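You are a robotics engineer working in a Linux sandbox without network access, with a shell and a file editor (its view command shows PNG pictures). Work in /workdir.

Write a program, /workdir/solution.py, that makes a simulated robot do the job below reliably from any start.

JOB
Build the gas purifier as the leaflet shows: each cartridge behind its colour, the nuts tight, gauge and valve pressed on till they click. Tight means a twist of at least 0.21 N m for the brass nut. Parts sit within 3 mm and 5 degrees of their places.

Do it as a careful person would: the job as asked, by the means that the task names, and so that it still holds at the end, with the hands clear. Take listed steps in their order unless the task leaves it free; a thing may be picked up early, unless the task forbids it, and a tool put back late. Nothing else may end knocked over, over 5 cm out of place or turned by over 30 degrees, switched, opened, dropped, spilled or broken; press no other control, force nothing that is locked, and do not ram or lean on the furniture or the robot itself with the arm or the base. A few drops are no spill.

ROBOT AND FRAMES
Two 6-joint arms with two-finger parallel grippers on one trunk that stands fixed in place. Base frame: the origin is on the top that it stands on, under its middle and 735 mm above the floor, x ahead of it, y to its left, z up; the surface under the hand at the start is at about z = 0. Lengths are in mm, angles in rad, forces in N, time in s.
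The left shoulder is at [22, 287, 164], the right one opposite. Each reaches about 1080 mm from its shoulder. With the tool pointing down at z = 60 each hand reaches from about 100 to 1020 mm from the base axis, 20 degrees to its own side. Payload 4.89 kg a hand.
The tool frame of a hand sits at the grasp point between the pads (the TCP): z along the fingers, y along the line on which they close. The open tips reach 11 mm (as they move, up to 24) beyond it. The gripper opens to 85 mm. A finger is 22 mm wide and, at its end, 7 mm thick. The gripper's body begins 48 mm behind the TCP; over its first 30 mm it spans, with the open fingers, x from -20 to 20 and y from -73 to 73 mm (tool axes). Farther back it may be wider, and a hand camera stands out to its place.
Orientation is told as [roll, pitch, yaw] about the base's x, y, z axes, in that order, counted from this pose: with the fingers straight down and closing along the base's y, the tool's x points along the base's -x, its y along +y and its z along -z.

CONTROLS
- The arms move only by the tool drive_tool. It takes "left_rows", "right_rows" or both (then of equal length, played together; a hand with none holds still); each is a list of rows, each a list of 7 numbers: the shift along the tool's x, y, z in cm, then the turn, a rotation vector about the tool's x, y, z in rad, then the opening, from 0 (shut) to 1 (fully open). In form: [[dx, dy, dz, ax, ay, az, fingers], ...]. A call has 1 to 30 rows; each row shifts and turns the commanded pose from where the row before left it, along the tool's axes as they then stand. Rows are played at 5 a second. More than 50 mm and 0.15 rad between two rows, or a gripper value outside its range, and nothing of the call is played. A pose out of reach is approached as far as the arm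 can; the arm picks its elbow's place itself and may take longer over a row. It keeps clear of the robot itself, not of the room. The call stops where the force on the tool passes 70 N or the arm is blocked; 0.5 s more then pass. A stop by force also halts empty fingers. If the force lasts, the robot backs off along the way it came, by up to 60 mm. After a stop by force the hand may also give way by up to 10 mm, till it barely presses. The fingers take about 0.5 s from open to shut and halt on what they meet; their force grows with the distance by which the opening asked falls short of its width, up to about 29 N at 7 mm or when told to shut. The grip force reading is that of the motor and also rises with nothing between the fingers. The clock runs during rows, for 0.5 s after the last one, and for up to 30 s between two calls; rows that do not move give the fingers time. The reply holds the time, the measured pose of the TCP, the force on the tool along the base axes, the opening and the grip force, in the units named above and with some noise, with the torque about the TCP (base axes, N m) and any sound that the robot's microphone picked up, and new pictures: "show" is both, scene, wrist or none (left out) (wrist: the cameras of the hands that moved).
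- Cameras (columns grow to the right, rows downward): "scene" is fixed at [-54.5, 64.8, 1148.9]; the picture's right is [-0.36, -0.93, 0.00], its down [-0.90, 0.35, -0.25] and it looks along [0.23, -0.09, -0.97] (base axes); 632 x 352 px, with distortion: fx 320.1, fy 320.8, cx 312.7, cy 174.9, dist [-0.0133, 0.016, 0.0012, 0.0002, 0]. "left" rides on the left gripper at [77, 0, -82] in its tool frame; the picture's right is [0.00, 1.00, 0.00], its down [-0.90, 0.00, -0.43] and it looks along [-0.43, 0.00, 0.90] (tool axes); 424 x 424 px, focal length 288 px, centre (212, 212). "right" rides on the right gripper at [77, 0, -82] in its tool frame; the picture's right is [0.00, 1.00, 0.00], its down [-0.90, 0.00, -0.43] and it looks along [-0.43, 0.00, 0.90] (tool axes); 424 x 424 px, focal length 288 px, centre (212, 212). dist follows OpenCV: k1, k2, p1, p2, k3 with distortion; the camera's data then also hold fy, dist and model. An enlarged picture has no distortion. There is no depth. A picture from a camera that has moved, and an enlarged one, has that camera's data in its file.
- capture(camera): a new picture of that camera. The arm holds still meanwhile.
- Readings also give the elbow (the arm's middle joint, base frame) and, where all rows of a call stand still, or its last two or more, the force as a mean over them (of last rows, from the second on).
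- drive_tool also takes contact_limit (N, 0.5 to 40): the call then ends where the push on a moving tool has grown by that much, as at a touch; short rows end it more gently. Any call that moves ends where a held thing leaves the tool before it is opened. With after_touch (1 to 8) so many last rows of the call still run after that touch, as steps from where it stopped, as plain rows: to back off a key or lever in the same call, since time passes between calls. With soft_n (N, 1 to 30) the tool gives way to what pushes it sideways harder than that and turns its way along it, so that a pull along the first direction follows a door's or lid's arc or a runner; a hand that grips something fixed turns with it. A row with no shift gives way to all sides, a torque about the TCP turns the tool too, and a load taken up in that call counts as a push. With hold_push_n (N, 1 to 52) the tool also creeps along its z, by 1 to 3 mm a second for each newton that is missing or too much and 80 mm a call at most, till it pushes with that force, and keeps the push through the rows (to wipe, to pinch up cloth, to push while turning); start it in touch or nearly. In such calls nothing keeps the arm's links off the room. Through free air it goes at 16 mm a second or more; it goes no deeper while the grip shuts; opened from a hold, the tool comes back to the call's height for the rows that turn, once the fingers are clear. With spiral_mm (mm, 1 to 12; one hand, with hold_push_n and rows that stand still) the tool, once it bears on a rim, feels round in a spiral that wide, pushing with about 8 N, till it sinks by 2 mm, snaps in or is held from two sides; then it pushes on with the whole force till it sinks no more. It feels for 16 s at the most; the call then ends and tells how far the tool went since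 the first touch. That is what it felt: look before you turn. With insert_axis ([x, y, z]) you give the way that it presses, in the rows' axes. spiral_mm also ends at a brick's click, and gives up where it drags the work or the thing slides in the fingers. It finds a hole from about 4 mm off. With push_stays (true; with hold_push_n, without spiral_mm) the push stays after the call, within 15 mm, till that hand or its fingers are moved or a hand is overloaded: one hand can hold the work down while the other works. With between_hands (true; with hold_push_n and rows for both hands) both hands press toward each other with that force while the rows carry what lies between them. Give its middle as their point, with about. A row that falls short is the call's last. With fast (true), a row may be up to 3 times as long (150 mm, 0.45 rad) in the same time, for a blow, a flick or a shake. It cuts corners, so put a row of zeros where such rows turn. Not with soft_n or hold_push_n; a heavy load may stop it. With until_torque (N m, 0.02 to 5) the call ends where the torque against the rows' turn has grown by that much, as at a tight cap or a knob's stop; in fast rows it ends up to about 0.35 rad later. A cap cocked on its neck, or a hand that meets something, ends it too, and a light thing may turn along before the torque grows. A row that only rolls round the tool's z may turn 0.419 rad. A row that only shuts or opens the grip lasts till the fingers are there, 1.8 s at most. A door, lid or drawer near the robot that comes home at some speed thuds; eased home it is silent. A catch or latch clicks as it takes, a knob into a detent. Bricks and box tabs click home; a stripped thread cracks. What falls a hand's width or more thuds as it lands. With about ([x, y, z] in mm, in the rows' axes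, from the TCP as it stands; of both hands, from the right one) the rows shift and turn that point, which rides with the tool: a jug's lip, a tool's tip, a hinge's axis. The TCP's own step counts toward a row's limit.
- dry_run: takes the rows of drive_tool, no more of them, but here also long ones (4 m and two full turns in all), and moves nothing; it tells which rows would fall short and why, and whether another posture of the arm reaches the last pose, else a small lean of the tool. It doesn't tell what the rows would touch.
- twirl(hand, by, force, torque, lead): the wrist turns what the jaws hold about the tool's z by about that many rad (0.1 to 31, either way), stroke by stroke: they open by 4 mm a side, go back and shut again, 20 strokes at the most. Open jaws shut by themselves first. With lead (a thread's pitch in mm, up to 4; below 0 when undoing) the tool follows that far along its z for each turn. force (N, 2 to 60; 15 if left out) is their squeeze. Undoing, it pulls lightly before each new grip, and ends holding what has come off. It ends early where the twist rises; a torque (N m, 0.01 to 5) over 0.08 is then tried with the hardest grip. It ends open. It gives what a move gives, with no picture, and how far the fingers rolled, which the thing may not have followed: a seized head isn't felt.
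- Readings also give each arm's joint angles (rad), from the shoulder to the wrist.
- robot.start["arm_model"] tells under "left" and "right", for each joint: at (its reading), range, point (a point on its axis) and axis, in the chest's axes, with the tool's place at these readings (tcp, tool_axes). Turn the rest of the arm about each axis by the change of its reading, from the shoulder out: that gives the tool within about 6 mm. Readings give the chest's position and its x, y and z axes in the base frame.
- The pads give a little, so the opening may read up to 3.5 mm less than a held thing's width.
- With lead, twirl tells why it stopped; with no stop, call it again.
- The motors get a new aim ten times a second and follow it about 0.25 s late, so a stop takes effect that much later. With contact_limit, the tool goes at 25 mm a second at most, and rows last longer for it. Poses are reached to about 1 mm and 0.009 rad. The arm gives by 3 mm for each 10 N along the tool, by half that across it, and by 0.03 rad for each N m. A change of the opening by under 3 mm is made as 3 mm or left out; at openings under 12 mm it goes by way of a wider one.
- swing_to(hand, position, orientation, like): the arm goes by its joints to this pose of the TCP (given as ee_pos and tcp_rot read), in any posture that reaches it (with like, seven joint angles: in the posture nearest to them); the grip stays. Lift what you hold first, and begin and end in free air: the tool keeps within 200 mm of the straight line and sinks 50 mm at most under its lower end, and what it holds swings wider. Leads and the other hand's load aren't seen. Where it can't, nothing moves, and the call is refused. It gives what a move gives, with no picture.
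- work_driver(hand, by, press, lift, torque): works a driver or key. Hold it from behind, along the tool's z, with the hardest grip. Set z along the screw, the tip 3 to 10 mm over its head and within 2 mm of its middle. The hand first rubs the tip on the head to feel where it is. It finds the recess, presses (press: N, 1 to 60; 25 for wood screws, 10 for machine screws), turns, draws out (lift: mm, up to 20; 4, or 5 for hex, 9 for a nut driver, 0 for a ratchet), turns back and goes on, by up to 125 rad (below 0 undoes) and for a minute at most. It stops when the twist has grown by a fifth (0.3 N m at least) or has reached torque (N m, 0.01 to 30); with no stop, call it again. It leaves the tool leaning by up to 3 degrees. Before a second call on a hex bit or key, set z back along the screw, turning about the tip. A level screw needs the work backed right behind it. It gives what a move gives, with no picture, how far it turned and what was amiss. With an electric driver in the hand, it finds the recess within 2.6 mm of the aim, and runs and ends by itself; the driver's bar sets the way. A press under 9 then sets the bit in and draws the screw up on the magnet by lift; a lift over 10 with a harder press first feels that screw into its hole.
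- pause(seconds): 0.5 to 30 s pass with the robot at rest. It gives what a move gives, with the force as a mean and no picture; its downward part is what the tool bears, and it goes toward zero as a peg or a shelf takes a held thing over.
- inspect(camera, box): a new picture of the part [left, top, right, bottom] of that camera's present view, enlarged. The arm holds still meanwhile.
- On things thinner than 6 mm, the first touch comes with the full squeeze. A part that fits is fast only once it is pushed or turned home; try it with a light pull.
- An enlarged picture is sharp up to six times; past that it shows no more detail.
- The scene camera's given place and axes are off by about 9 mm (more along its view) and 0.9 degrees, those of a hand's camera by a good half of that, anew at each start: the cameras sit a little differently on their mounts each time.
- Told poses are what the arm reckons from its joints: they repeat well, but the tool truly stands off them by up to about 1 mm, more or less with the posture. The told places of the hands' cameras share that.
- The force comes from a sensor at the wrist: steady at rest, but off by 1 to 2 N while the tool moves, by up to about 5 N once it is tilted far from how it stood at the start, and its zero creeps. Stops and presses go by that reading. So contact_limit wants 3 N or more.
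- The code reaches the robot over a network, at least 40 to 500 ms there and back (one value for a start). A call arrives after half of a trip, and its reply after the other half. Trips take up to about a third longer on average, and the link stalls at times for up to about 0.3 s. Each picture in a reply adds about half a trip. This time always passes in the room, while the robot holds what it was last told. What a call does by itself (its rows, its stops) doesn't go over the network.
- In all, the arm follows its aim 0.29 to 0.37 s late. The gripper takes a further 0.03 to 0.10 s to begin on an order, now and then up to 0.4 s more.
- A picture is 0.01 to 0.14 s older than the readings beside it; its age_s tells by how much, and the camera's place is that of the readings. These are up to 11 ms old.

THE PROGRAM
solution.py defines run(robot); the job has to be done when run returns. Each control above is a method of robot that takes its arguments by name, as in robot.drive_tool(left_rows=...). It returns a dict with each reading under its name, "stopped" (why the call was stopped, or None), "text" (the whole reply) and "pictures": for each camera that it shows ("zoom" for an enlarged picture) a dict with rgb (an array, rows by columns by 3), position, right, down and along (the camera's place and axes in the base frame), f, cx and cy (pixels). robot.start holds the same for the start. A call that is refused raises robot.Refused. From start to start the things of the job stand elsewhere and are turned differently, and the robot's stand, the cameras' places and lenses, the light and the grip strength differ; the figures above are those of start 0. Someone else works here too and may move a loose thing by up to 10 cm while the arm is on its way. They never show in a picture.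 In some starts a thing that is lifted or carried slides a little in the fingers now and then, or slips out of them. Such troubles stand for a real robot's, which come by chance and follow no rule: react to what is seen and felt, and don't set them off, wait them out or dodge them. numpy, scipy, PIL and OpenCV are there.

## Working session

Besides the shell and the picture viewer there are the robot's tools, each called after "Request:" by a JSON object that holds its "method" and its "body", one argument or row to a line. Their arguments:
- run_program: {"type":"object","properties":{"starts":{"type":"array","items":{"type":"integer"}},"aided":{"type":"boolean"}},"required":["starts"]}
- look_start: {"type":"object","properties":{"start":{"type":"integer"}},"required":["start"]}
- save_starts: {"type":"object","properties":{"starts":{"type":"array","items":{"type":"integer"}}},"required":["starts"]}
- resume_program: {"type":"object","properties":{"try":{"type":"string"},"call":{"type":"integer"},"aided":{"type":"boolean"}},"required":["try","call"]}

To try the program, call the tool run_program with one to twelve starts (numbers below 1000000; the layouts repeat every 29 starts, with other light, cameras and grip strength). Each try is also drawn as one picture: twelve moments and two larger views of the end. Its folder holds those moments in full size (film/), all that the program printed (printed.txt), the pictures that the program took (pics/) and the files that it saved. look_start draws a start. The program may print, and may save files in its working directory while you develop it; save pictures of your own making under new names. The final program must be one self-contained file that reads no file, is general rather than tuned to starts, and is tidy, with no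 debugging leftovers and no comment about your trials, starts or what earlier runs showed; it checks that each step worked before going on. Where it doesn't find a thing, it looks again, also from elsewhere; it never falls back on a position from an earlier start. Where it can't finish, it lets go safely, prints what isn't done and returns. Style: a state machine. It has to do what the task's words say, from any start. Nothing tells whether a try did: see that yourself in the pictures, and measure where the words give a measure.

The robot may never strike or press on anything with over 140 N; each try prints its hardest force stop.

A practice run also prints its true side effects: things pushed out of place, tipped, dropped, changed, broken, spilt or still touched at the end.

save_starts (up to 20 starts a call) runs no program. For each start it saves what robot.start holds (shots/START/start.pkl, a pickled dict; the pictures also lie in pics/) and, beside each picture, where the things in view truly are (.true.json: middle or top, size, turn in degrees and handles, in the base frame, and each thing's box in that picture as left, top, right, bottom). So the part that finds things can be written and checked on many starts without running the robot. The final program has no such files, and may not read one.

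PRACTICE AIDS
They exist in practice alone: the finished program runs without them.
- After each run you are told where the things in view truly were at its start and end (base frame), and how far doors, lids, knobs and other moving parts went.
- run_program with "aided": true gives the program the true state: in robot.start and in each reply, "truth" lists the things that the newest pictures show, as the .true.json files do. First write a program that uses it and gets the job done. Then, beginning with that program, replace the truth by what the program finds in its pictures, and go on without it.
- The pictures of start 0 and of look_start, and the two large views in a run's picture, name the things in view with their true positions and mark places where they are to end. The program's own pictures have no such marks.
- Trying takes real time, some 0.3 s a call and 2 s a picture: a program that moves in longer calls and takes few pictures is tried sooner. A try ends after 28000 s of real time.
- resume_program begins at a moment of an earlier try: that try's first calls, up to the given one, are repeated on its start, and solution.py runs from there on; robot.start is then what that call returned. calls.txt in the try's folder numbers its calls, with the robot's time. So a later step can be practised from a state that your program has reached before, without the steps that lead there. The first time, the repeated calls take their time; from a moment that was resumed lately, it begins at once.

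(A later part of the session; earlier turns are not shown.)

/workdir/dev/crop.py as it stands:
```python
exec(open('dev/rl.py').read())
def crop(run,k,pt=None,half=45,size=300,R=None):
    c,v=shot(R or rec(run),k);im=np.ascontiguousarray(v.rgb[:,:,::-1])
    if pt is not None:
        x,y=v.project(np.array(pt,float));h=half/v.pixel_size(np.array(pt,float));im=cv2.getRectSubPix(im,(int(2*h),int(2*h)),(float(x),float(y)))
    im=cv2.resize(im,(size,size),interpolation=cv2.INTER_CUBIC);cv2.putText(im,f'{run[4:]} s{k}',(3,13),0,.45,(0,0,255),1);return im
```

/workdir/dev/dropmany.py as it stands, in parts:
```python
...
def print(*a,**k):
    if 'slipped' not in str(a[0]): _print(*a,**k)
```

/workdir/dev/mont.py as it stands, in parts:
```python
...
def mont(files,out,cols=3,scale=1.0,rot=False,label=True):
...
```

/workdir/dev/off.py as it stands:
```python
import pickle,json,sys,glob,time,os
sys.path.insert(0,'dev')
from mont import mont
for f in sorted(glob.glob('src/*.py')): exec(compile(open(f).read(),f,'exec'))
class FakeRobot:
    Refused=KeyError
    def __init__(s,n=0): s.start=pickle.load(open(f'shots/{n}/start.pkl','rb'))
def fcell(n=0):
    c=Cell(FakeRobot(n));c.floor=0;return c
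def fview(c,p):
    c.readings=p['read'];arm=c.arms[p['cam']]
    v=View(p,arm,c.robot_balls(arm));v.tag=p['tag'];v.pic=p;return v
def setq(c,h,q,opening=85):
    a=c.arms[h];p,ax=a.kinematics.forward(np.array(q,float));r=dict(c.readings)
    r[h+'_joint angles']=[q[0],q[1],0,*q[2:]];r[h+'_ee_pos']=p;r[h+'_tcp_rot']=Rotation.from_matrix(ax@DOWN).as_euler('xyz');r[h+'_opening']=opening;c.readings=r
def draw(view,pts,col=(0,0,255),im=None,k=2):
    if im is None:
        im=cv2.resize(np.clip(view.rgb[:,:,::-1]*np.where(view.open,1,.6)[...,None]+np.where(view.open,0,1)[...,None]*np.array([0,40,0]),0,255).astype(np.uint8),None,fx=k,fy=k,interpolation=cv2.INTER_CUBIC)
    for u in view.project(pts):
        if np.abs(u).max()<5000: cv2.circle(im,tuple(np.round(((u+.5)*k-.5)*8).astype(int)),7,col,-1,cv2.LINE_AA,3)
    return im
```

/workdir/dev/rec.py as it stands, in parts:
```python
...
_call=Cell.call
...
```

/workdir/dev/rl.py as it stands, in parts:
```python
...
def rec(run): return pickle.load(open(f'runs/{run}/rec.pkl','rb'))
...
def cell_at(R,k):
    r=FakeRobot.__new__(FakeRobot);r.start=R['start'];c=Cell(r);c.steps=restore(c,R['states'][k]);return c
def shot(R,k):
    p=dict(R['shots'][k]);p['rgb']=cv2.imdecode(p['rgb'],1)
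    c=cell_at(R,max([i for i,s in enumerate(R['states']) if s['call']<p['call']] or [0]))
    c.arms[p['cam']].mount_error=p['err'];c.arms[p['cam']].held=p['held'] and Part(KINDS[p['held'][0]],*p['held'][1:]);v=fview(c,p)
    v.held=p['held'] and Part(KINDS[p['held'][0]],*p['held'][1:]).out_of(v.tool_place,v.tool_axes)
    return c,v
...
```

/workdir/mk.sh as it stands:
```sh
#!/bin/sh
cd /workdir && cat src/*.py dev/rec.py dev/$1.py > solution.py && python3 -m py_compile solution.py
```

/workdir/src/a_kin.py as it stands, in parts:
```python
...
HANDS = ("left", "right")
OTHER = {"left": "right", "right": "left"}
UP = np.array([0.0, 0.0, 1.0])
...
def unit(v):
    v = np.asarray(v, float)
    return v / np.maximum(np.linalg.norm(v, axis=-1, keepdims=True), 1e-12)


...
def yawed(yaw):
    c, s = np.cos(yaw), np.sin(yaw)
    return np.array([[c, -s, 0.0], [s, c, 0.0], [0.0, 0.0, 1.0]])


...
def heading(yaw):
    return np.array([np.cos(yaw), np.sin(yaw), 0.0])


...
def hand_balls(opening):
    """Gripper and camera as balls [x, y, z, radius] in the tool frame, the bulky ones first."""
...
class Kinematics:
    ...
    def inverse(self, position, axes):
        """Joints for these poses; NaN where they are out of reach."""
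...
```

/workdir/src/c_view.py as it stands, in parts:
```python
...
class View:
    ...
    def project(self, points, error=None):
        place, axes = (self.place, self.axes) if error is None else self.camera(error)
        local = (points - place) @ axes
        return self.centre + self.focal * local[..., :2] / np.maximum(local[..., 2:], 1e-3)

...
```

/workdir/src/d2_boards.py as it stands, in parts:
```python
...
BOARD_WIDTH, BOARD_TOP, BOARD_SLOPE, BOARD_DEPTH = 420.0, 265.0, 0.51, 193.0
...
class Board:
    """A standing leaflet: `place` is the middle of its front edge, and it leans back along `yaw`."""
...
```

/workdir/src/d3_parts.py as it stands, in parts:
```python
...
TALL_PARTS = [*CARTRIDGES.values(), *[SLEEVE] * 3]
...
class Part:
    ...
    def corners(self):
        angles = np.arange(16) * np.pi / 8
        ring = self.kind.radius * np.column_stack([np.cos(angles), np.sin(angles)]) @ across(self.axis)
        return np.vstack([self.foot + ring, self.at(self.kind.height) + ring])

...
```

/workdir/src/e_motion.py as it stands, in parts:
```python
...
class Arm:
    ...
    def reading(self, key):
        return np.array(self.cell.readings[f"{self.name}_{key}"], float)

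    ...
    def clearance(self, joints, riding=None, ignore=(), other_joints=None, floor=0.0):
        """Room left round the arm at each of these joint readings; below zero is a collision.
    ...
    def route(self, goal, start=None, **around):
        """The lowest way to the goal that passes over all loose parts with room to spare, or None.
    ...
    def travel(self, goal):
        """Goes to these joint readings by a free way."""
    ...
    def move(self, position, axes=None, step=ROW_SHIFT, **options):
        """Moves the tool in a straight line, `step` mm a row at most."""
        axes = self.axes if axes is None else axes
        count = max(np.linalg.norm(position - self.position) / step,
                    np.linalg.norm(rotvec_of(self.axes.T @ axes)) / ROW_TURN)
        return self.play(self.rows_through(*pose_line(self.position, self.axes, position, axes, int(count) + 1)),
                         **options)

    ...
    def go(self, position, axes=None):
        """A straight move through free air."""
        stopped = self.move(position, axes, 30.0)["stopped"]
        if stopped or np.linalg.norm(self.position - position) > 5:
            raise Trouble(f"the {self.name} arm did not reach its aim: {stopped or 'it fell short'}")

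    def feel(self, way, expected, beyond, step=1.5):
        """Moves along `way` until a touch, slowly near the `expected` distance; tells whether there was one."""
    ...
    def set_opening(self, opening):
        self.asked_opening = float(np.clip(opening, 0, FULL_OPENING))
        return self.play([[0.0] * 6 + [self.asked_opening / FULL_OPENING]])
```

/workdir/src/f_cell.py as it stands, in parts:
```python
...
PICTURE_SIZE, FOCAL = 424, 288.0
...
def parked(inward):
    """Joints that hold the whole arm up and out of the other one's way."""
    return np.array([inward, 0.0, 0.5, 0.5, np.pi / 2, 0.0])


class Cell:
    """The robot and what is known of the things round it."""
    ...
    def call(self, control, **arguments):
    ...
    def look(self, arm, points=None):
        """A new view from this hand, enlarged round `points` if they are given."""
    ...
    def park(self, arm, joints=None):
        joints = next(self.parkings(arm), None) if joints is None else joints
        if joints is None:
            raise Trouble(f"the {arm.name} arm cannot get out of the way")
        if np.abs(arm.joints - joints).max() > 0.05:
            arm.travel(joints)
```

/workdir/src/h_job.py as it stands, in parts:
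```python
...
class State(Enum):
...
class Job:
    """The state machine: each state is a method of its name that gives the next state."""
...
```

```bash
cd /workdir && cat > dev/t_leaf.py <<'E'
exec(open('dev/crop.py').read())
R=rec('035_start23');ims=[];print(len(R['shots']),[b for b in R['states'][1]['boards']])
for k in range(len(R['shots'])):
    p=R['shots'][k]
    if p['f']>1.1*FOCAL: continue
    c,v=shot(R,k);b=Board(**R['states'][1]['boards'][0]);u=v.project(b.corners());ins=((u>0)&(u<424)).all(1).sum()
    behind=(v.place-b.place)@heading(b.yaw)
    if ins>=2 and len(ims)<12: print(k,v.place.round(),ins,round(behind));ims.append(draw(v,b.corners(),k=1))
mont(ims,'v/a.png',4)
E
python3 dev/t_leaf.py; tail -22 runs/035_start23/log.txt | cut -c1-250
```

```text
15 [{'place': array([348.61805088, 272.53053704,   0.        ]), 'yaw': np.float64(2.495697059507513), 'half_width': 214.0}]
0 [413. 303. 622.] 3 -33
1 [334. 299. 640.] 6 28
2 [352. 223. 655.] 3 -32
3 [ 333. -168.  623.] 2 -252
4 [ 259. -197.  639.] 2 -211
5 [ 243. -120.  655.] 5 -151
8 [ 273. -111.  613.] 3 -171
9 [ 207. -160.  630.] 2 -147
10 [  48. -121.  630.] 2 3
11 [ 75. -60. 615.] 5 18
12 [ 354. -464.  626.] 2 -448
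13 [229. 175. 641.] 5 37
34 t64 s15 recover>CHOOSE cpu0 
34 t64 s15 choose>CALIBRATE cpu0 
34 t64 s15 recover>CHOOSE cpu0 
34 t64 s15 choose>CALIBRATE cpu0 
34 t64 s15 recover>CHOOSE cpu0 
34 t64 s15 choose>CALIBRATE cpu0 
34 t64 s15 recover>CHOOSE cpu0 
34 t64 s15 choose>CALIBRATE cpu0 
34 t64 s15 recover>CHOOSE cpu0 
34 t64 s15 choose>CALIBRATE cpu0 
34 t64 s15 recover>CHOOSE cpu0 
34 t64 s15 choose>CALIBRATE cpu0 
34 t64 s15 recover>CHOOSE cpu0 
34 t64 s15 choose>CALIBRATE cpu0 
34 t64 s15 recover>CHOOSE cpu0 
34 t64 s15 choose>CALIBRATE cpu0 
34 t64 s15 recover>CHOOSE cpu0 
34 t64 s15 choose>CALIBRATE cpu0 
34 t64 s15 recover>CHOOSE cpu0 
34 t64 s15 choose>WITHDRAW cpu0 
34 t64 s15 withdraw>DONE cpu0 
rss 208 cpu 29
```

View /workdir/v/a.png

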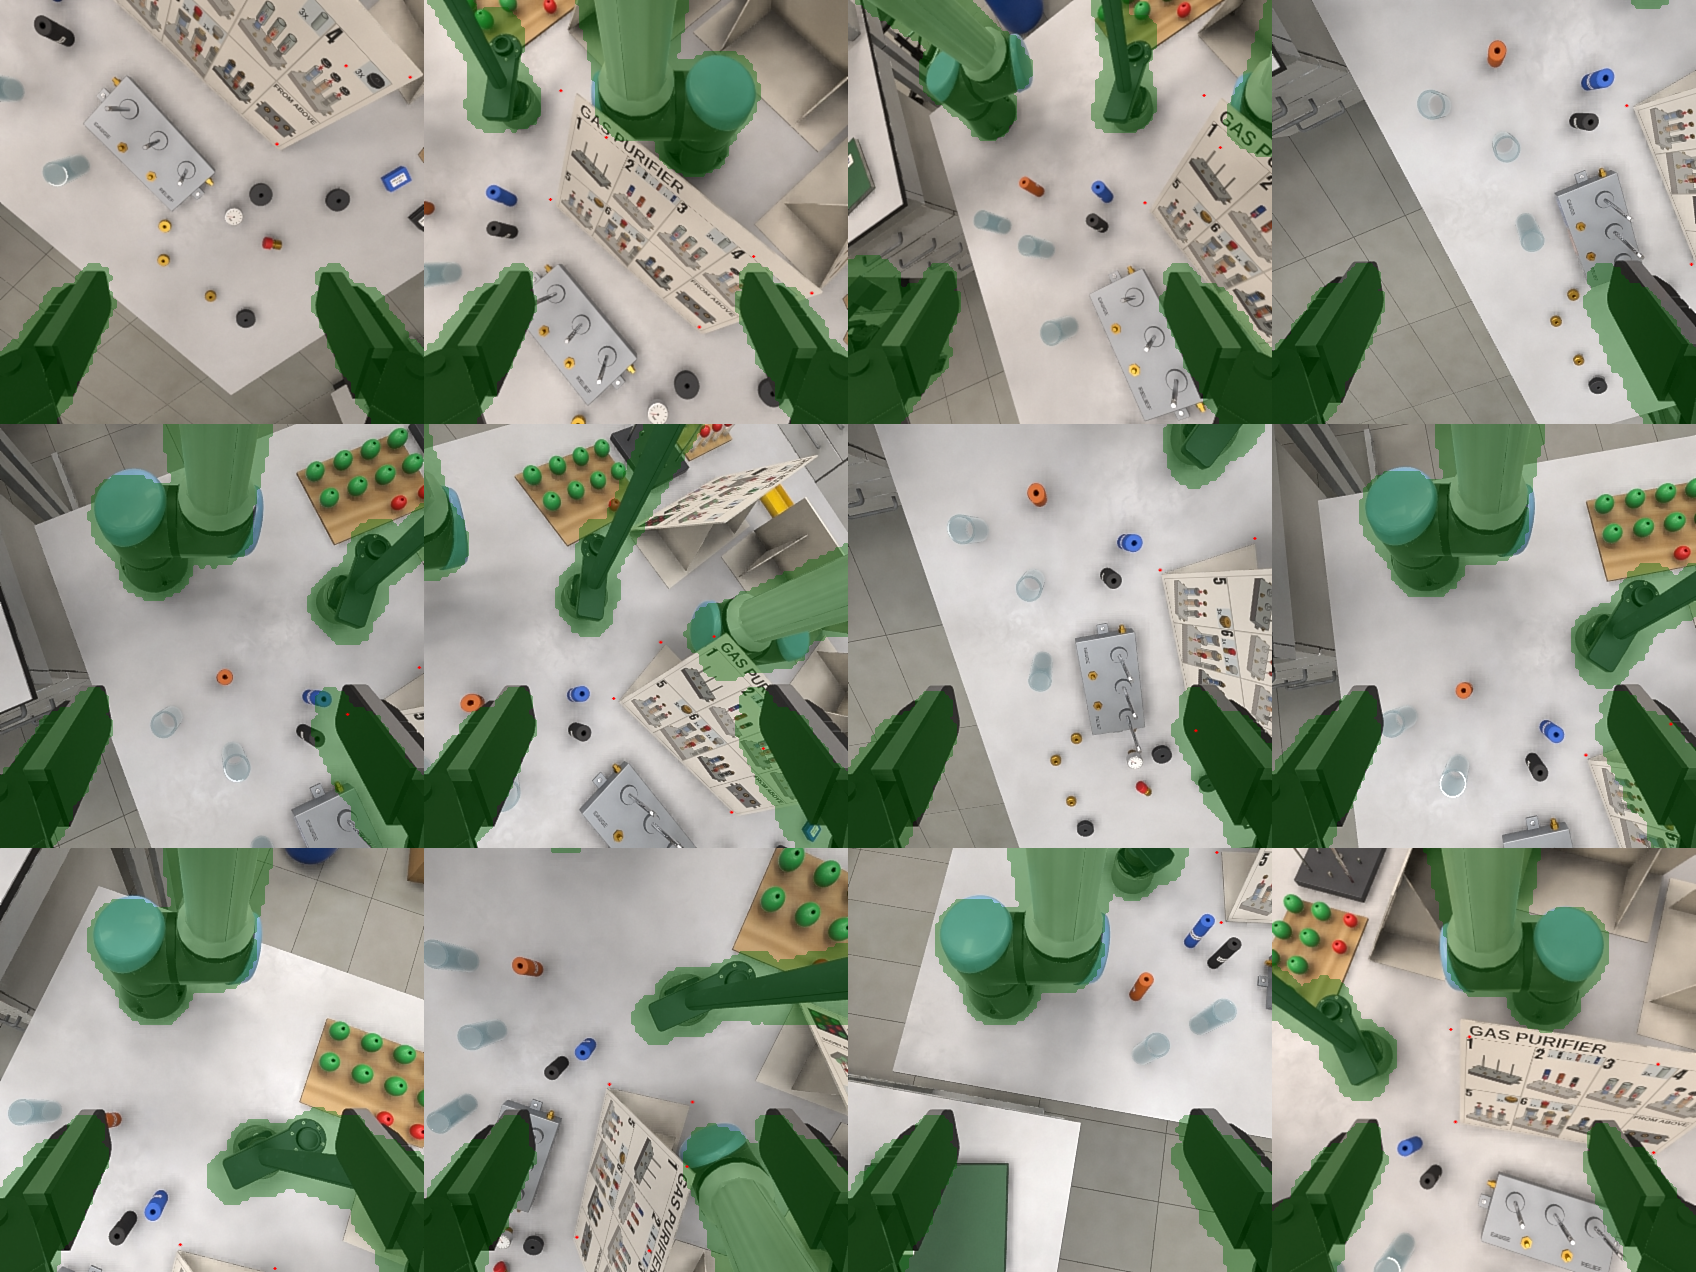

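```bash
cd /workdir && head -8 runs/035_start23/log.txt | cut -c1-700; cat runs/035_start23/printed.txt | sort | uniq -c | head; tail -40 runs/035_start23/solution.py | head -60; cat src/a_kin.py
```

```text
0 t0 s0 survey>CHOOSE cpu29 views 15 man [470.4, 193.27, 2.36] boards [([349.0, 273.0], 2.5)] sleeve[533.7, 13.5, 0.0] lid[576.5, 410.8, 0.0] carbon[292.0, 16.5, 0.0] oxygen[248.5, -178.5, 0.0] nut[663.3, 200.7, 0.0] lid[905.4, 406.2, 0.0] lid[580.5, 578.8, 0.0] nut[751.3, 196.7, 0.0] nut[846.6, 313.4, 0.0] sleeve[387.7, -103.2, 0.0] drying[220.0, 6.0, 0.0] sleeve[367.0, -251.2, 0.0] gauge[624.0, 354.5, 0.0] valve[693.7, 470.2, 11.5][-0.0, -0.995, 0.1] missing []
33 t47 s15 choose>CALIBRATE cpu0 
34 t64 s15 recover>CHOOSE cpu0 
34 t64 s15 choose>CALIBRATE cpu0 
34 t64 s15 recover>CHOOSE cpu0 
34 t64 s15 choose>CALIBRATE cpu0 
34 t64 s15 recover>CHOOSE cpu0 
34 t64 s15 choose>CALIBRATE cpu0 
      1 Not done: all of it.
     25 calibrate: the right arm finds no free way
def fit_part(*a):
    r=_fp(*a);SH[0]=r[1];return r
def _logged(name):
    f=globals()[name]
    def g(view,part,*a):
        r=f(view,part,*a);LOG('      ',f's{len(SHOTS)-1}',name,'None' if r is None else f"d{R(r.foot-part.foot)} ax{R(r.axis-part.axis,3)}",f'sh{SH[0]:.2f}',near_truth(part),'|',near_truth(r) if r else '');return r
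    globals()[name]=g
for _n in('measure_resting','measure_seated'): _logged(_n)
_gm=Grip.measure
def _m(g,v):
    r=_gm(g,v);a,b=g.held.out_of(v.tool_place,v.tool_axes),r and r.out_of(v.tool_place,v.tool_axes)
    LOG('      ',f's{len(SHOTS)-1}','measure_held','None' if r is None else f"d{R(b.middle-a.middle)} ax{R(b.axis-a.axis,3)}",'sh1.0',near_truth(a),'|',near_truth(b) if r else '');return r
Grip.measure=_m
_feel=Arm.feel
def _f(a,*k):
    r=_feel(a,*k)
    if a.held: LOG('       feel',r,P(a.carried()),R(a.reading('force')))
    return r
Arm.feel=_f
_run=run
def run(robot):
    try: _run(robot)
    except Exception: print(traceback.format_exc()[-1500:]);LOG(traceback.format_exc())
    finally: LOG('rss',resource.getrusage(0).ru_maxrss//1024,'cpu',int(time.process_time()));pickle.dump(dict(shots=SHOTS,states=STATES,start={k:v for k,v in robot.start.items() if k not in('pictures',)}),open('rec.pkl','wb'))
def _cal(j):
    c=j.cell;b=c.boards[0];arm=c.arms['right'];c.park(c.arms['left'])
    ridge=b.place+yawed(b.yaw)@[BOARD_SLOPE*BOARD_TOP,-60,BOARD_TOP]
    for dy in (np.pi/2,-np.pi/2):
        ax=tool_axes(b.yaw+dy);q=arm.kinematics.inverse(ridge+70*UP,ax)
        if not np.isnan(q).any() and arm.route(q) is not None: break
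    arm.travel(q);c.look(arm);print('ridge',R(ridge),R(arm.position))
    arm.set_opening(0)
    r=arm.feel(-UP,40,30);print('down',r,R(arm.position),R(arm.reading('force')));c.look(arm)
    arm.go(ridge+50*UP);front=-heading(b.yaw)
    arm.go(ridge+50*UP+60*front);arm.go(ridge-0*UP+60*front)
    r=arm.feel(-front,30,45);print('side',r,R(arm.position),R((arm.position-ridge)@front),R(arm.reading('force')));c.look(arm)
    print([t for t in TRUTH['last'] if 'leaflet' in t['name']])
    arm.go(arm.position+30*front);arm.go(arm.position+80*UP)
    return State.DONE
Job.calibrate=_cal
"""Builds the gas purifier: cartridges, sleeves, lids, nuts, then gauge and valve."""
from contextlib import contextmanager
from dataclasses import dataclass
from enum import Enum, auto
from itertools import islice, permutations, product
from operator import itemgetter

import cv2
import numpy as np
from scipy import ndimage
from scipy.spatial import ConvexHull
from scipy.spatial.transform import Rotation

# Lengths are in mm, angles in rad and forces in N, in the base frame unless told otherwise.

HANDS = ("left", "right")
OTHER = {"left": "right", "right": "left"}
UP = np.array([0.0, 0.0, 1.0])


class Trouble(Exception):
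    """A step did not work out."""


# ---------------------------------------------------------------- geometry

DOWN = np.diag([-1.0, 1.0, -1.0])


def unit(v):
    v = np.asarray(v, float)
    return v / np.maximum(np.linalg.norm(v, axis=-1, keepdims=True), 1e-12)


def turn(rotvec):
    return Rotation.from_rotvec(rotvec).as_matrix()


def rotvec_of(matrix):
    return Rotation.from_matrix(matrix).as_rotvec()


def turn_between(start, end):
    """The least turn that takes one direction to another."""
    pivot = np.cross(start, end)
    return turn(unit(pivot) * np.arctan2(np.linalg.norm(pivot), start @ end))


def yawed(yaw):
    c, s = np.cos(yaw), np.sin(yaw)
    return np.array([[c, -s, 0.0], [s, c, 0.0], [0.0, 0.0, 1.0]])


def tool_axes(yaw, lean=0.0):
    """Axes of a tool that points down, its tips leant toward its heading by `lean`."""
    return yawed(yaw) @ turn([0.0, -lean, 0.0]) @ DOWN


def heading(yaw):
    return np.array([np.cos(yaw), np.sin(yaw), 0.0])


def wrap(angle):
    return (angle + np.pi) % (2 * np.pi) - np.pi


def at_height(point, z):
    return np.array([point[0], point[1], z], float)


def flat_distance(a, b):
    return float(np.hypot(a[0] - b[0], a[1] - b[1]))


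def dot(a, b):
    return np.sum(a * b, axis=-1)


def across(axis):
    """Two unit vectors at right angles to `axis` and to each other."""
    first = unit(np.cross(axis, [1.0, 0.0, 0.0] if abs(axis[0]) < 0.8 else [0.0, 1.0, 0.0]))
    return first, np.cross(axis, first)


# ---------------------------------------------------------------- the arms

UPPER_ARM, FOREARM, WRIST_STEP, TOOL_LENGTH = 425.0, 392.0, 100.0, 242.0
SHOULDER_SIDE, FOREARM_SIDE, WRIST_SIDE = 138.0, 7.0, 134.0
ARM_JOINTS = [0, 1, 3, 4, 5, 6]
FULL_OPENING = 85.0
CAMERA_PLACE = np.array([77.0, 0.0, -82.0])
CAMERA_AXES = np.array([[0.0, 1.0, 0.0], [-0.9026, 0.0, -0.4305], [-0.4305, 0.0, 0.9026]]).T


def tip_reach(opening):
    """How far the finger tips stand beyond the TCP at this opening."""
    return float(np.sqrt(57.15 ** 2 - (opening / 2 - 5) ** 2) - 32.1)


def balls_along(a, b, radius, count):
    share = np.linspace(0, 1, count)[:, None]
    centres = a[..., None, :] * (1 - share) + b[..., None, :] * share
    return np.concatenate([centres, np.full(centres.shape[:-1] + (1,), float(radius))], -1)


BULKY_BALLS, HAND_BALLS = 12, 40


def hand_balls(opening):
    """Gripper and camera as balls [x, y, z, radius] in the tool frame, the bulky ones first."""
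    half, tip = opening / 2, tip_reach(opening)
    balls = [(0, 0, -100, 42), (0, 0, -128, 42), (84, 0, -97, 26), (55, 0, -112, 13)]
    for side in (-1, 1):
        balls += [(0, side * 20, -70, 23), (0, side * (half + 14), tip - 52, 15),
                  (0, side * (half / 2 + 33), tip / 2 - 60, 17), (0, side * (half / 5 + 48), -80, 17)]
    for side, x in product((-1, 1), (-6, 6)):
        balls += [(x, side * (half + 3.5), tip - 5 - 8 * k, 5) for k in range(4)]
        balls += [(x, side * (half + 7), tip - 20 - 10 * k, 7) for k in range(3)]
    return np.array(balls, float)


class Kinematics:
    """One arm in its elbow-up, wrist-down posture; joints come as arrays [..., 6]."""

    def __init__(self, model, chest):
        self.foot = np.array(model["point"][0]) + [0.0, 0.0, chest[2]]
        self.side = float(np.sign(model["axis"][0][2]))
        self.limits = np.array(model["range"])[ARM_JOINTS]

    def chain(self, q):
        s = self.side
        a, zero = s * q[..., 0], np.zeros(q.shape[:-1])
        out = np.stack([np.cos(a), np.sin(a), zero], -1)
        left = np.stack([-np.sin(a), np.cos(a), zero], -1)

        def leaning(angle):
            return np.sin(angle)[..., None] * out + np.cos(angle)[..., None] * UP

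        pitch = q[..., 1] + q[..., 2] - q[..., 3]
        elbow = self.foot + UPPER_ARM * leaning(q[..., 1])
        wrist = elbow + FOREARM * leaning(q[..., 1] + q[..., 2])
        step = leaning(pitch + np.pi / 2)
        z = -np.sin(q[..., 4:5]) * leaning(pitch) + np.cos(q[..., 4:5]) * s * left
        x = -np.cos(q[..., 5:6]) * step - np.sin(q[..., 5:6]) * s * np.cross(z, step)
        centre = wrist + s * WRIST_SIDE * left + WRIST_STEP * step
        return s * left, elbow, wrist, step, centre, np.stack([x, np.cross(z, x), z], -1)

    def forward(self, q):
        centre, axes = self.chain(np.asarray(q, float))[-2:]
        return centre + TOOL_LENGTH * axes[..., 2], axes

    def inverse(self, position, axes):
        """Joints for these poses; NaN where they are out of reach."""
        s, z = self.side, axes[..., 2]
        centre = position - TOOL_LENGTH * z - self.foot
        with np.errstate(invalid="ignore"):
            radius = np.hypot(centre[..., 0], centre[..., 1])
            a = wrap(np.arctan2(centre[..., 1], centre[..., 0]) - np.arcsin(s * WRIST_SIDE / radius))
            out = np.stack([np.cos(a), np.sin(a), 0 * a], -1)
            left = np.stack([-np.sin(a), np.cos(a), 0 * a], -1)
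            step = unit(np.cross(z, left))
            pitch = np.arctan2(-step[..., 2], dot(step, out))
            wrist = centre - WRIST_STEP * step
            reach, rise = dot(wrist, out), wrist[..., 2]
            bend = np.arccos((reach ** 2 + rise ** 2 - UPPER_ARM ** 2 - FOREARM ** 2)
                             / (2 * UPPER_ARM * FOREARM))
            lift = np.arctan2(reach, rise) - np.arctan2(FOREARM * np.sin(bend),
                                                        UPPER_ARM + FOREARM * np.cos(bend))
            sway = np.arccos(np.clip(s * dot(z, left), -1, 1))
            roll = np.arctan2(-s * dot(axes[..., 0], np.cross(z, step)), -dot(axes[..., 0], step))
            q = np.stack(np.broadcast_arrays(s * a, lift, bend, lift + bend - pitch, sway, roll), -1)
            fine = ((q > self.limits[:, 0] + 0.04) & (q < self.limits[:, 1] - 0.04)).all(-1)
            fine &= (bend > 0.3) & (np.abs(sway - np.pi / 2) < 1.2)
        return np.where(fine[..., None], q, np.nan)

    def balls(self, q, hand):
        """The arm as groups of balls, from the shoulder out; `hand` rides on the tool."""
        inward, elbow, wrist, step, centre, axes = self.chain(np.asarray(q, float))
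        foot, z = np.broadcast_to(self.foot, elbow.shape), axes[..., 2]
        wrist_inner = wrist + WRIST_SIDE * inward
        riding = np.einsum("...ij,nj->...ni", axes, hand[:, :3]) + (centre + TOOL_LENGTH * z)[..., None, :]
        groups = {
            "post": [balls_along(foot - [0, 0, 130], foot + [0, 0, 15], 64, 5),
                     balls_along(foot - [0, 0, 175], foot, 80, 1)],
            "shoulder": [balls_along(foot + 50 * inward, foot + SHOULDER_SIDE * inward, 61, 5),
                         balls_along(foot + 162 * inward - 25 * UP, foot, 37, 1)],
            "upper": [balls_along(foot + SHOULDER_SIDE * inward, elbow + SHOULDER_SIDE * inward, 52, 10),
                      balls_along(elbow + 15 * inward, elbow + 155 * inward, 62, 4)],
            "fore": [balls_along(elbow + FOREARM_SIDE * inward, wrist + FOREARM_SIDE * inward, 43, 11)],
            "wrist": [balls_along(wrist - 15 * inward, wrist_inner, 42, 5),
                      balls_along(wrist_inner - 20 * step, centre, 42, 4),
                      balls_along(centre - 20 * z, centre + 85 * z, 42, 4)],
            "hand": [np.concatenate([riding, np.broadcast_to(hand[:, 3:], riding.shape[:-1] + (1,))], -1)],
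        }
        return {name: np.concatenate(balls, -2) for name, balls in groups.items()}
```

```bash
cd /workdir && cat runs/036_start0/printed.txt | head; tail -16 runs/036_start0/solution.py; cat > dev/t_leaf2.py <<'E'
exec(open('dev/crop.py').read())
ims=[]
for run in ('035_start23','034_start200','034_start203','039_start221'):
    R=rec(run);n=0
    for k,p in enumerate(R['shots'][:40]):
        for t in p['truth'] or []:
            if 'leaflet' in t['name'] or 'card' in t['name'] or 'sheet' in t['name']:
                if 'centre' in t and t['size'][2]>150 and 'purifier' not in t['name'] and n<3:
                    b=t.get('box');
                    if b and min(b[2]-b[0],b[3]-b[1])>110:
                        im=cv2.imdecode(p['rgb'],1);print(run,k,t);n+=1
                        ims.append(cv2.resize(im[max(0,int(b[1])-5):int(b[3])+5,max(0,int(b[0])-5):int(b[2])+5],(400,400),interpolation=cv2.INTER_CUBIC))
mont(ims,'v/a.png',4)
E
python3 dev/t_leaf2.py
```

```text
ridge [635.3, -163.3, 265.0] [635.9, -163.9, 335.9]
down True [635.6, -163.9, 278.2] [0.7, 0.0, -0.5]
side False [650.0, -163.6, 266.0] -14.7 [-1.5, -0.6, 2.2]
[{'name': 'purifier leaflet', 'centre': [613.0, -105.0, 134.0], 'size': [420.0, 193.0, 265.0], 'yaw': -87.0, 'tilt': 1, 'foot_top_z': [0.0, 268.0]}, {'name': 'box leaflet', 'centre': [930.0, -311.0, 133.0], 'size': [420.0, 193.0, 265.0], 'yaw': 0.0, 'tilt': 0, 'foot_top_z': [0.0, 265.0]}]
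def _cal(j):
    c=j.cell;b=c.boards[0];arm=c.arms['right'];c.park(c.arms['left'])
    ridge=b.place+yawed(b.yaw)@[BOARD_SLOPE*BOARD_TOP,-60,BOARD_TOP]
    for dy in (np.pi/2,-np.pi/2):
        ax=tool_axes(b.yaw+dy);q=arm.kinematics.inverse(ridge+70*UP,ax)
        if not np.isnan(q).any() and arm.route(q) is not None: break
    arm.travel(q);c.look(arm);print('ridge',R(ridge),R(arm.position))
    arm.set_opening(0)
    r=arm.feel(-UP,40,30);print('down',r,R(arm.position),R(arm.reading('force')));c.look(arm)
    arm.go(ridge+50*UP);front=-heading(b.yaw)
    arm.go(ridge+50*UP+60*front);arm.go(ridge-0*UP+60*front)
    r=arm.feel(-front,30,45);print('side',r,R(arm.position),R((arm.position-ridge)@front),R(arm.reading('force')));c.look(arm)
    print([t for t in TRUTH['last'] if 'leaflet' in t['name']])
    arm.go(arm.position+30*front);arm.go(arm.position+80*UP)
    return State.DONE
Job.calibrate=_calTraceback (most recent call last):
  File "/workdir/dev/t_leaf2.py", line 13, in <module>
    mont(ims,'v/a.png',4)
    ~~~~^^^^^^^^^^^^^^^^^
  File "/workdir/dev/mont.py", line 10, in mont
    H=max(i.shape[0] for i in ims);W=max(i.shape[1] for i in ims)
ValueError: max() iterable argument is empty
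```

```bash
cd /workdir && python3 - <<'E'
import cv2,glob
ims=[cv2.resize(cv2.imread(f'shots/{n}/pics/000_scene.png'),None,fx=1.3,fy=1.3,interpolation=cv2.INTER_CUBIC) for n in (23,24,0,5)]
import numpy as np
cv2.imwrite('v/a.png',np.vstack([np.hstack(ims[:2]),np.hstack(ims[2:])]))
E
```

```text
(no output)
```

View /workdir/v/a.png

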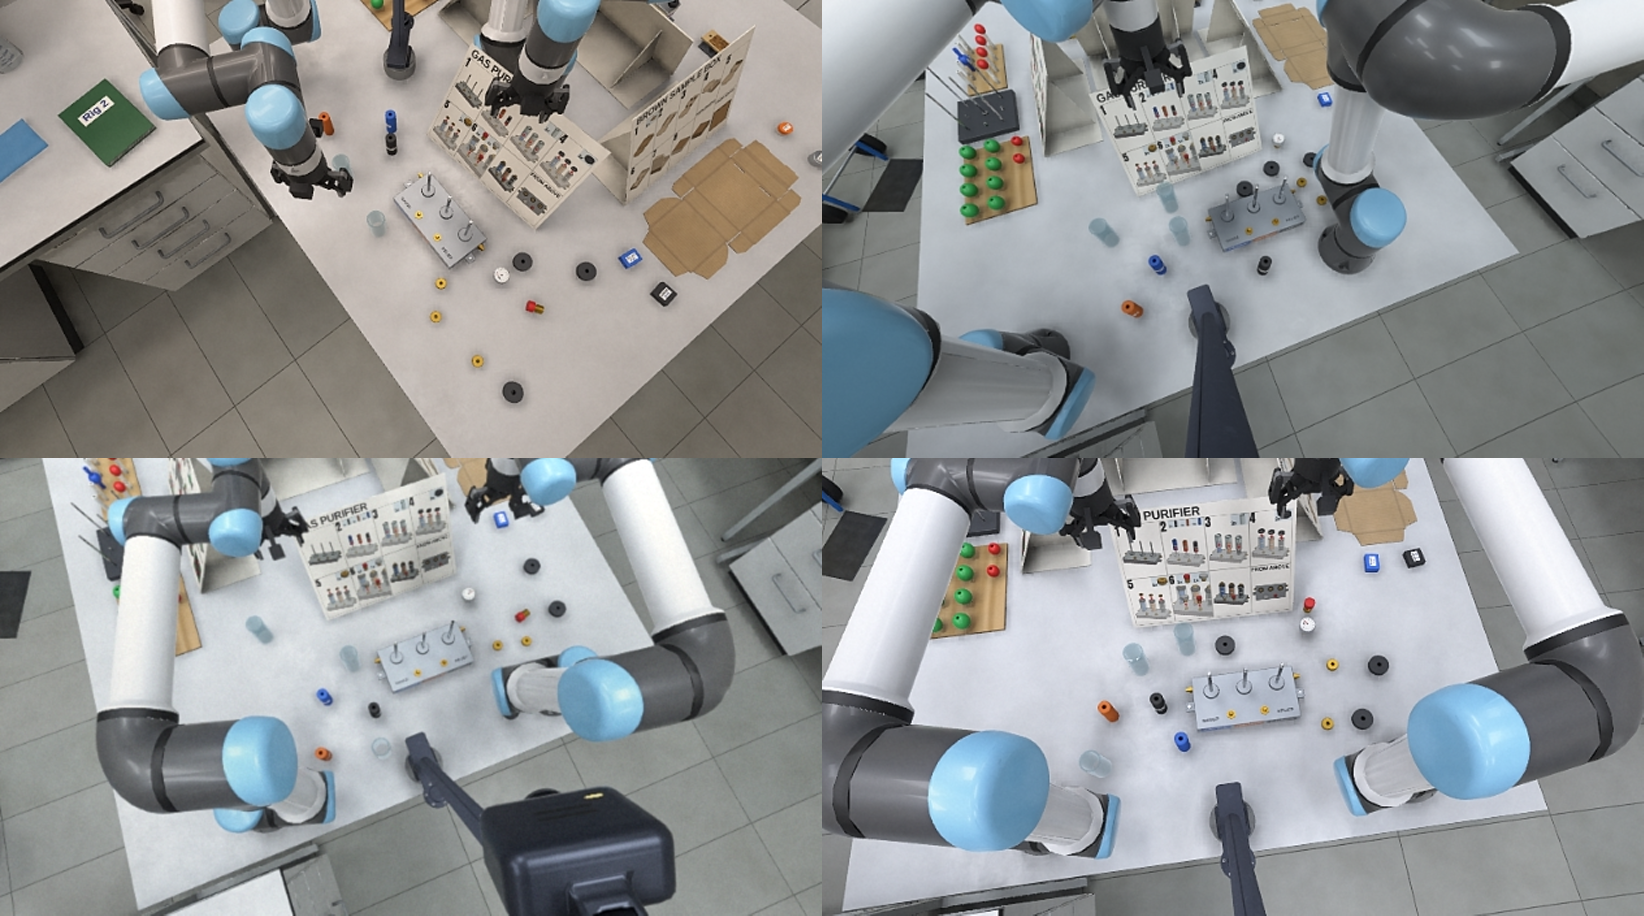

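```bash
cd /workdir && cat > dev/t_leaf3.py <<'E'
exec(open('dev/rl.py').read())
R=rec('035_start23');c=cell_at(R,1);b=c.boards[0];F=yawed(b.yaw)
c.loose=[p for p in c.loose if p.kind not in TALL_PARTS]
down=-unit(F@[BOARD_SLOPE,0,1]);normal=np.cross(down,F[:,1])
for hand in HANDS:
  arm=c.arms[hand];other=c.arms[OTHER[hand]]
  for pk in ([parked(a) for a in (0.55,0.3,0,-0.55)]+[parked(.55)+[0,-.3,0,-.3,0,0]] if hand=='right' else [parked(-.55)]):
    print(hand,'other',pk.round(2),'own room',other.clearance(pk,other_joints=parked(-.55)).round())
    for side in (-190,-150,-100,-50,0,50,100,150,190):
        row=[]
        for phi in (-1.0,-.75,-.5,-.25,0,.25,.5,.75,1.0):
            best=-99
            for s in(1,-1):
                z=np.cos(phi)*down+np.sin(phi)*F[:,1];ax=np.column_stack([np.cross(s*normal,z),s*normal,z])
                p=b.place+F@[BOARD_SLOPE*BOARD_TOP,side,BOARD_TOP]+5*down
                q=arm.kinematics.inverse(p-np.array([0,30,60])[:,None]*down,ax)
                if not np.isnan(q).any(): best=max(best,min(arm.clearance(q,hand_balls(50),[b],pk,None).min(),arm.clearance(q,hand_balls(50)[:4],[],pk,None).min()+20))
            row.append(int(best))
        print('  ',side,row)
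E
python3 dev/t_leaf3.py
```

```text
left other [-0.55  0.    0.5   0.5   1.57  0.  ] own room [40.]src/b_space.py:86: RuntimeWarning: Mean of empty slice.
  centres = np.stack([balls[..., :3].mean(1) for balls in groups])
numpy/_core/_methods.py:136: RuntimeWarning: invalid value encountered in divide
  ret = um.true_divide(
Traceback (most recent call last):
  File "/workdir/dev/t_leaf3.py", line 17, in <module>
    if not np.isnan(q).any(): best=max(best,min(arm.clearance(q,hand_balls(50),[b],pk,None).min(),arm.clearance(q,hand_balls(50)[:4],[],pk,None).min()+20))
                                                                                                  ~~~~~~~~~~~~~^^^^^^^^^^^^^^^^^^^^^^^^^^^^^^^^^
  File "src/e_motion.py", line 87, in clearance
    gaps = [least_gap(things, [upper[:, 3:], fore[:, :6], fore[:, 6:], wrist, hand[:, :4], hand[:, 4:]]),
            ~~~~~~~~~^^^^^^^^^^^^^^^^^^^^^^^^^^^^^^^^^^^^^^^^^^^^^^^^^^^^^^^^^^^^^^^^^^^^^^^^^^^^^^^^^^^
  File "src/b_space.py", line 87, in least_gap
    sizes = np.stack([(np.linalg.norm(balls[..., :3] - centre[:, None], axis=-1) + balls[..., 3]).max(1)
                      ~~~~~~~~~~~~~~~~~~~~~~~~~~~~~~~~~~~~~~~~~~~~~~~~~~~~~~~~~~~~~~~~~~~~~~~~~~~~~~~^^^
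ValueError: zero-size array to reduction operation maximum which has no identity
```

```bash
cd /workdir && sed -i 's/hand_balls(50)\[:4\],\[\],pk,None).min()+20/hand_balls(50)[[0,1,2,3,0]],[],pk,None).min()+20/' dev/t_leaf3.py && python3 dev/t_leaf3.py
```

```text
left other [-0.55  0.    0.5   0.5   1.57  0.  ] own room [40.]
   -190 [-99, -99, -99, -99, -99, -99, -99, -99, -99]
   -150 [-99, -99, -99, -99, -99, -99, -99, -99, -99]
   -100 [-99, -99, -99, -99, -99, -99, -99, -99, -99]
   -50 [-99, -99, -99, -99, -99, -99, -99, -99, -99]
   0 [-99, -99, -99, -99, -99, -99, -99, -99, -99]
   50 [-99, -99, -99, -99, -99, -99, -99, -99, -99]
   100 [-99, -99, -99, -99, -99, -99, -99, -99, -99]
   150 [-99, -99, -99, -99, -99, -99, -99, -99, -99]
   190 [-99, -99, -99, -99, -99, -99, -99, -99, -99]
right other [0.55 0.   0.5  0.5  1.57 0.  ] own room [24.]
   -190 [-28, -99, -99, -99, -99, -99, -99, -99, -99]
   -150 [-18, -29, -99, -99, -99, -99, -99, -99, -99]
   -100 [-18, -17, -38, -99, -99, -99, -99, -99, -99]
   -50 [-42, -40, -49, -99, -99, -99, -99, -99, -99]
   0 [-41, -66, -52, -73, -99, -99, -99, -99, -99]
   50 [-27, -58, -77, -76, -77, -99, -99, -99, -99]
   100 [-13, -37, -72, -86, -81, -99, -99, -99, -99]
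   150 [-34, -23, -42, -90, -85, -71, -99, -99, -99]
   190 [-60, -48, -21, -65, -99, -75, -49, -99, -99]
right other [0.3  0.   0.5  0.5  1.57 0.  ] own room [40.]
   -190 [-28, -99, -99, -99, -99, -99, -99, -99, -99]
   -150 [-22, -29, -99, -99, -99, -99, -99, -99, -99]
   -100 [-47, -51, -41, -99, -99, -99, -99, -99, -99]
   -50 [-77, -66, -61, -99, -99, -99, -99, -99, -99]
   0 [-69, -99, -79, -75, -99, -99, -99, -99, -99]
   50 [-57, -84, -99, -84, -80, -99, -99, -99, -99]
   100 [-42, -62, -96, -99, -90, -99, -99, -99, -99]
   150 [-37, -52, -63, -99, -99, -87, -99, -99, -99]
   190 [-60, -48, -43, -67, -99, -95, -73, -99, -99]
right other [0.   0.   0.5  0.5  1.57 0.  ] own room [-29.]
   -190 [-28, -99, -99, -99, -99, -99, -99, -99, -99]
   -150 [-60, -57, -99, -99, -99, -99, -99, -99, -99]
   -100 [-87, -92, -74, -99, -99, -99, -99, -99, -99]
   -50 [-99, -99, -97, -99, -99, -99, -99, -99, -99]
   0 [-98, -99, -99, -99, -99, -99, -99, -99, -99]
   50 [-85, -99, -99, -99, -99, -99, -99, -99, -99]
   100 [-73, -82, -99, -99, -99, -99, -99, -99, -99]
   150 [-60, -64, -74, -99, -99, -99, -99, -99, -99]
   190 [-60, -48, -44, -64, -99, -99, -99, -99, -99]
right other [-0.55  0.    0.5   0.5   1.57  0.  ] own room [-266.]
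   -190 [-97, -99, -99, -99, -99, -99, -99, -99, -99]
   -150 [-99, -99, -99, -99, -99, -99, -99, -99, -99]
   -100 [-99, -99, -99, -99, -99, -99, -99, -99, -99]
   -50 [-99, -99, -99, -99, -99, -99, -99, -99, -99]
   0 [-99, -99, -99, -95, -99, -99, -99, -99, -99]
   50 [-92, -99, -99, -99, -99, -99, -99, -99, -99]
   100 [-82, -81, -83, -99, -99, -99, -99, -99, -99]
   150 [-56, -53, -49, -52, -82, -99, -99, -99, -99]
   190 [-60, -48, -12, -12, -43, -81, -99, -99, -99]
right other [ 0.55 -0.3   0.5   0.2   1.57  0.  ] own room [-15.]
   -190 [-28, -99, -99, -99, -99, -99, -99, -99, -99]
   -150 [-18, -29, -99, -99, -99, -99, -99, -99, -99]
   -100 [0, -5, -32, -99, -99, -99, -99, -99, -99]
   -50 [2, 1, 0, -99, -99, -99, -99, -99, -99]
   0 [13, 1, 35, -9, -99, -99, -99, -99, -99]
   50 [-6, 1, 18, 28, -32, -99, -99, -99, -99]
   100 [7, 9, 17, 18, 13, -99, -99, -99, -99]
   150 [-34, -9, 24, 13, 20, -4, -99, -99, -99]
   190 [-60, -48, -3, 22, 12, 26, -25, -99, -99]
```

```bash
cd /workdir && cat > dev/leaf.py <<'E'
def _cal(j):
    c=j.cell;b=c.boards[0];arm=c.arms['right'];c.park(c.arms['left']);F=yawed(b.yaw)
    down=-unit(F@[BOARD_SLOPE,0,1]);normal=np.cross(down,F[:,1])
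    def tr(s):
        c.look(arm);r=c.call('capture',camera='scene');print(s,R(arm.position),R(arm.reading('force')),R(arm.reading('wrist_torque'),2),R(arm.opening),R(arm.reading('finger_force')),[(t['centre'],t['yaw'],t['tilt']) for t in r['truth'] if 'purifier leaflet' in t['name']])
    for side,phi in ((0,0.0),(-120,.4)):
        for s in (1,-1):
            z=np.cos(phi)*down+np.sin(phi)*F[:,1];ax=np.column_stack([np.cross(s*normal,z),s*normal,z])
            p=b.place+F@[BOARD_SLOPE*BOARD_TOP,side,BOARD_TOP]+8*down
            q=arm.kinematics.inverse(p-70*down,ax)
            if not np.isnan(q).any() and arm.route(q,ignore=[]) is not None: break
        else: print('no way',side);continue
        arm.set_opening(50);arm.travel(q);tr('over');arm.go(p,ax);c.call('pause',seconds=1.0);tr('at')
        arm.set_opening(0);c.call('pause',seconds=1.0);tr('shut')
        arm.go(p+120*UP);c.call('pause',seconds=1.0);tr('up')
        arm.move(p+120*UP-100*F[:,0],yawed(.5)@ax);arm.move(p+120*UP,ax);c.call('pause',seconds=1.0);tr('back')
        arm.go(p+20*UP);print('feel',arm.feel(-UP,20,10));tr('down')
        arm.set_opening(50);arm.go(p-70*down);tr('off')
    return State.DONE
Job.calibrate=_cal
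_rec0=Cell.call
def _rc(s,name,**kw):
    if kw.get('camera')=='scene': return _call(s,name,**kw)
    return _rec0(s,name,**kw)
Cell.call=_rc
E
./mk.sh leaf
```

```text
(no output)
```

Request:
{"method": "run_program", "body": {
  "starts": [0],
  "aided": true
}}

```text
start 0: the program ran to its end; ended at 159 s after 96 calls; force stops 0; side effects: none; picture: runs/040_start0/film.png
truly, at the start (base frame, mm): drying cartridge middle [266.0, 184.0, 42.0], turned -132.0 degrees; column sleeve middle [516.0, 293.0, 50.0], turned 25.0 degrees; column lid middle [433.0, -536.0, 11.0], turned 67.0 degrees; oxygen cartridge middle [121.0, 237.0, 42.0], turned -73.0 degrees; column sleeve middle [77.0, 89.0, 50.0], turned -27.0 degrees; column lid middle [277.0, -545.0, 11.0], turned 103.0 degrees; carbon cartridge middle [182.0, 70.0, 42.0], turned -54.0 degrees; column sleeve middle [340.0, 82.0, 50.0], turned -40.0 degrees; column lid middle [49.0, -283.0, 11.0], turned -49.0 degrees; brass nut middle [237.0, -331.0, 9.0], turned 163.0 degrees; brass nut middle [219.0, -415.0, 9.0], turned -115.0 degrees; pressure gauge middle [410.0, -311.0, 18.0], turned 53.0 degrees; relief valve middle [296.0, -439.0, 14.0], turned -75.0 degrees; purifier leaflet middle [593.0, -102.0, 133.0], turned -90.0 degrees; pellet case middle [620.0, -520.0, 9.0], turned -8.0 degrees
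truly, at the end (base frame, mm): drying cartridge middle [266.0, 184.0, 42.0], turned -132.0 degrees; column sleeve middle [516.0, 293.0, 50.0], turned 25.0 degrees; column lid middle [433.0, -536.0, 11.0], turned 67.0 degrees; oxygen cartridge middle [121.0, 237.0, 42.0], turned -73.0 degrees; column sleeve middle [77.0, 89.0, 50.0], turned -27.0 degrees; column lid middle [277.0, -545.0, 11.0], turned 103.0 degrees; carbon cartridge middle [182.0, 70.0, 42.0], turned -54.0 degrees; column sleeve middle [340.0, 82.0, 50.0], turned -40.0 degrees; column lid middle [49.0, -283.0, 11.0], turned -49.0 degrees; brass nut middle [144.0, -283.0, 9.0], turned -87.0 degrees; brass nut middle [237.0, -331.0, 9.0], turned 163.0 degrees; brass nut middle [219.0, -415.0, 9.0], turned -115.0 degrees; pressure gauge middle [410.0, -311.0, 18.0], turned 53.0 degrees; purifier leaflet middle [584.0, -104.0, 133.0], turned -89.0 degrees; box leaflet middle [930.0, -311.0, 133.0], turned 0.0 degrees; brown sample box right lid wing middle [792.0, -475.0, 2.0], turned to 0.0 degrees (shut 90.0, open 0.0)
truly, parts that move: brown sample box right lid wing turns from 90 (shut) to 0 (open) degrees: 0 at the start, 0 to 0 on the way, 0 at the end; brown sample box lid flap turns from 90 (shut) to 0 (open) degrees: 0 at the start, 0 to 0 on the way, 0 at the end; brown sample box right back ear turns from 90 (shut) to 0 (open) degrees: 0 at the start, 0 to 0 on the way, 0 at the end
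over [663.9, -100.9, 320.7] [0.8, -1.0, -1.6] [0.1, 0.19, -0.02] 49.9 0.0 [([593.0, -102.0, 133.0], -90.0, 0)]
at [631.9, -101.8, 257.9] [-0.1, -0.9, -0.9] [0.11, 0.03, -0.02] 49.9 0.1 [([593.0, -102.0, 133.0], -90.0, 0)]
shut [631.9, -101.8, 258.0] [0.4, -0.4, -0.2] [0.09, 0.3, 0.05] 2.8 24.5 [([588.0, -102.0, 136.0], -90.0, 2)]
up [631.3, -100.9, 377.7] [0.0, -1.5, -5.4] [0.18, 0.06, -0.06] 2.8 24.1 [([591.0, -101.0, 254.0], -90.0, 4)]
back [632.1, -101.6, 377.7] [-0.2, -0.7, -5.1] [0.06, 0.0, 0.0] 2.8 24.2 [([591.0, -101.0, 255.0], -90.0, 3)]
feel True
down [632.9, -102.0, 257.9] [0.0, -1.2, -5.0] [0.16, 0.19, -0.02] 2.8 24.6 [([589.0, -102.0, 136.0], -90.0, 2)]
off [663.6, -101.9, 319.5] [0.5, -1.4, -1.6] [0.15, 0.18, -0.05] 50.8 0.1 [([593.0, -102.0, 133.0], -90.0, 0)]
over [663.4, -221.3, 320.5] [1.9, -2.1, -2.1] [0.35, 0.34, 0.03] 50.5 0.1 [([593.0, -102.0, 133.0], -90.0, 0)]
at [630.8, -221.9, 258.0] [2.1, -1.7, -0.9] [0.23, 0.29, 0.05] 50.5 0.1 [([593.0, -102.0, 133.0], -90.0, 0)]
shut [630.7, -221.9, 258.2] [1.8, -0.9, -0.1] [0.06, 0.83, -0.17] 3.1 24.6 [([585.0, -103.0, 134.0], -91.0, 1)]
up [629.5, -222.6, 377.6] [1.7, -2.2, -5.3] [0.07, 0.23, 0.01] 2.8 24.2 [([588.0, -103.0, 252.0], -91.0, 3)]
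back [629.8, -220.5, 374.9] [2.0, -1.7, -5.1] [-0.02, 0.23, 0.05] 2.8 24.7 [([583.0, -105.0, 248.0], -89.0, 2)]
feel True
down [631.5, -220.6, 259.1] [1.3, -1.2, -3.9] [0.26, 0.28, 0.06] 2.8 25.0 [([582.0, -103.0, 135.0], -89.0, 1)]
off [662.8, -222.5, 319.7] [1.5, -1.7, -2.6] [0.33, 0.32, 0.01] 49.6 0.0 [([584.0, -104.0, 133.0], -89.0, 0)]
```

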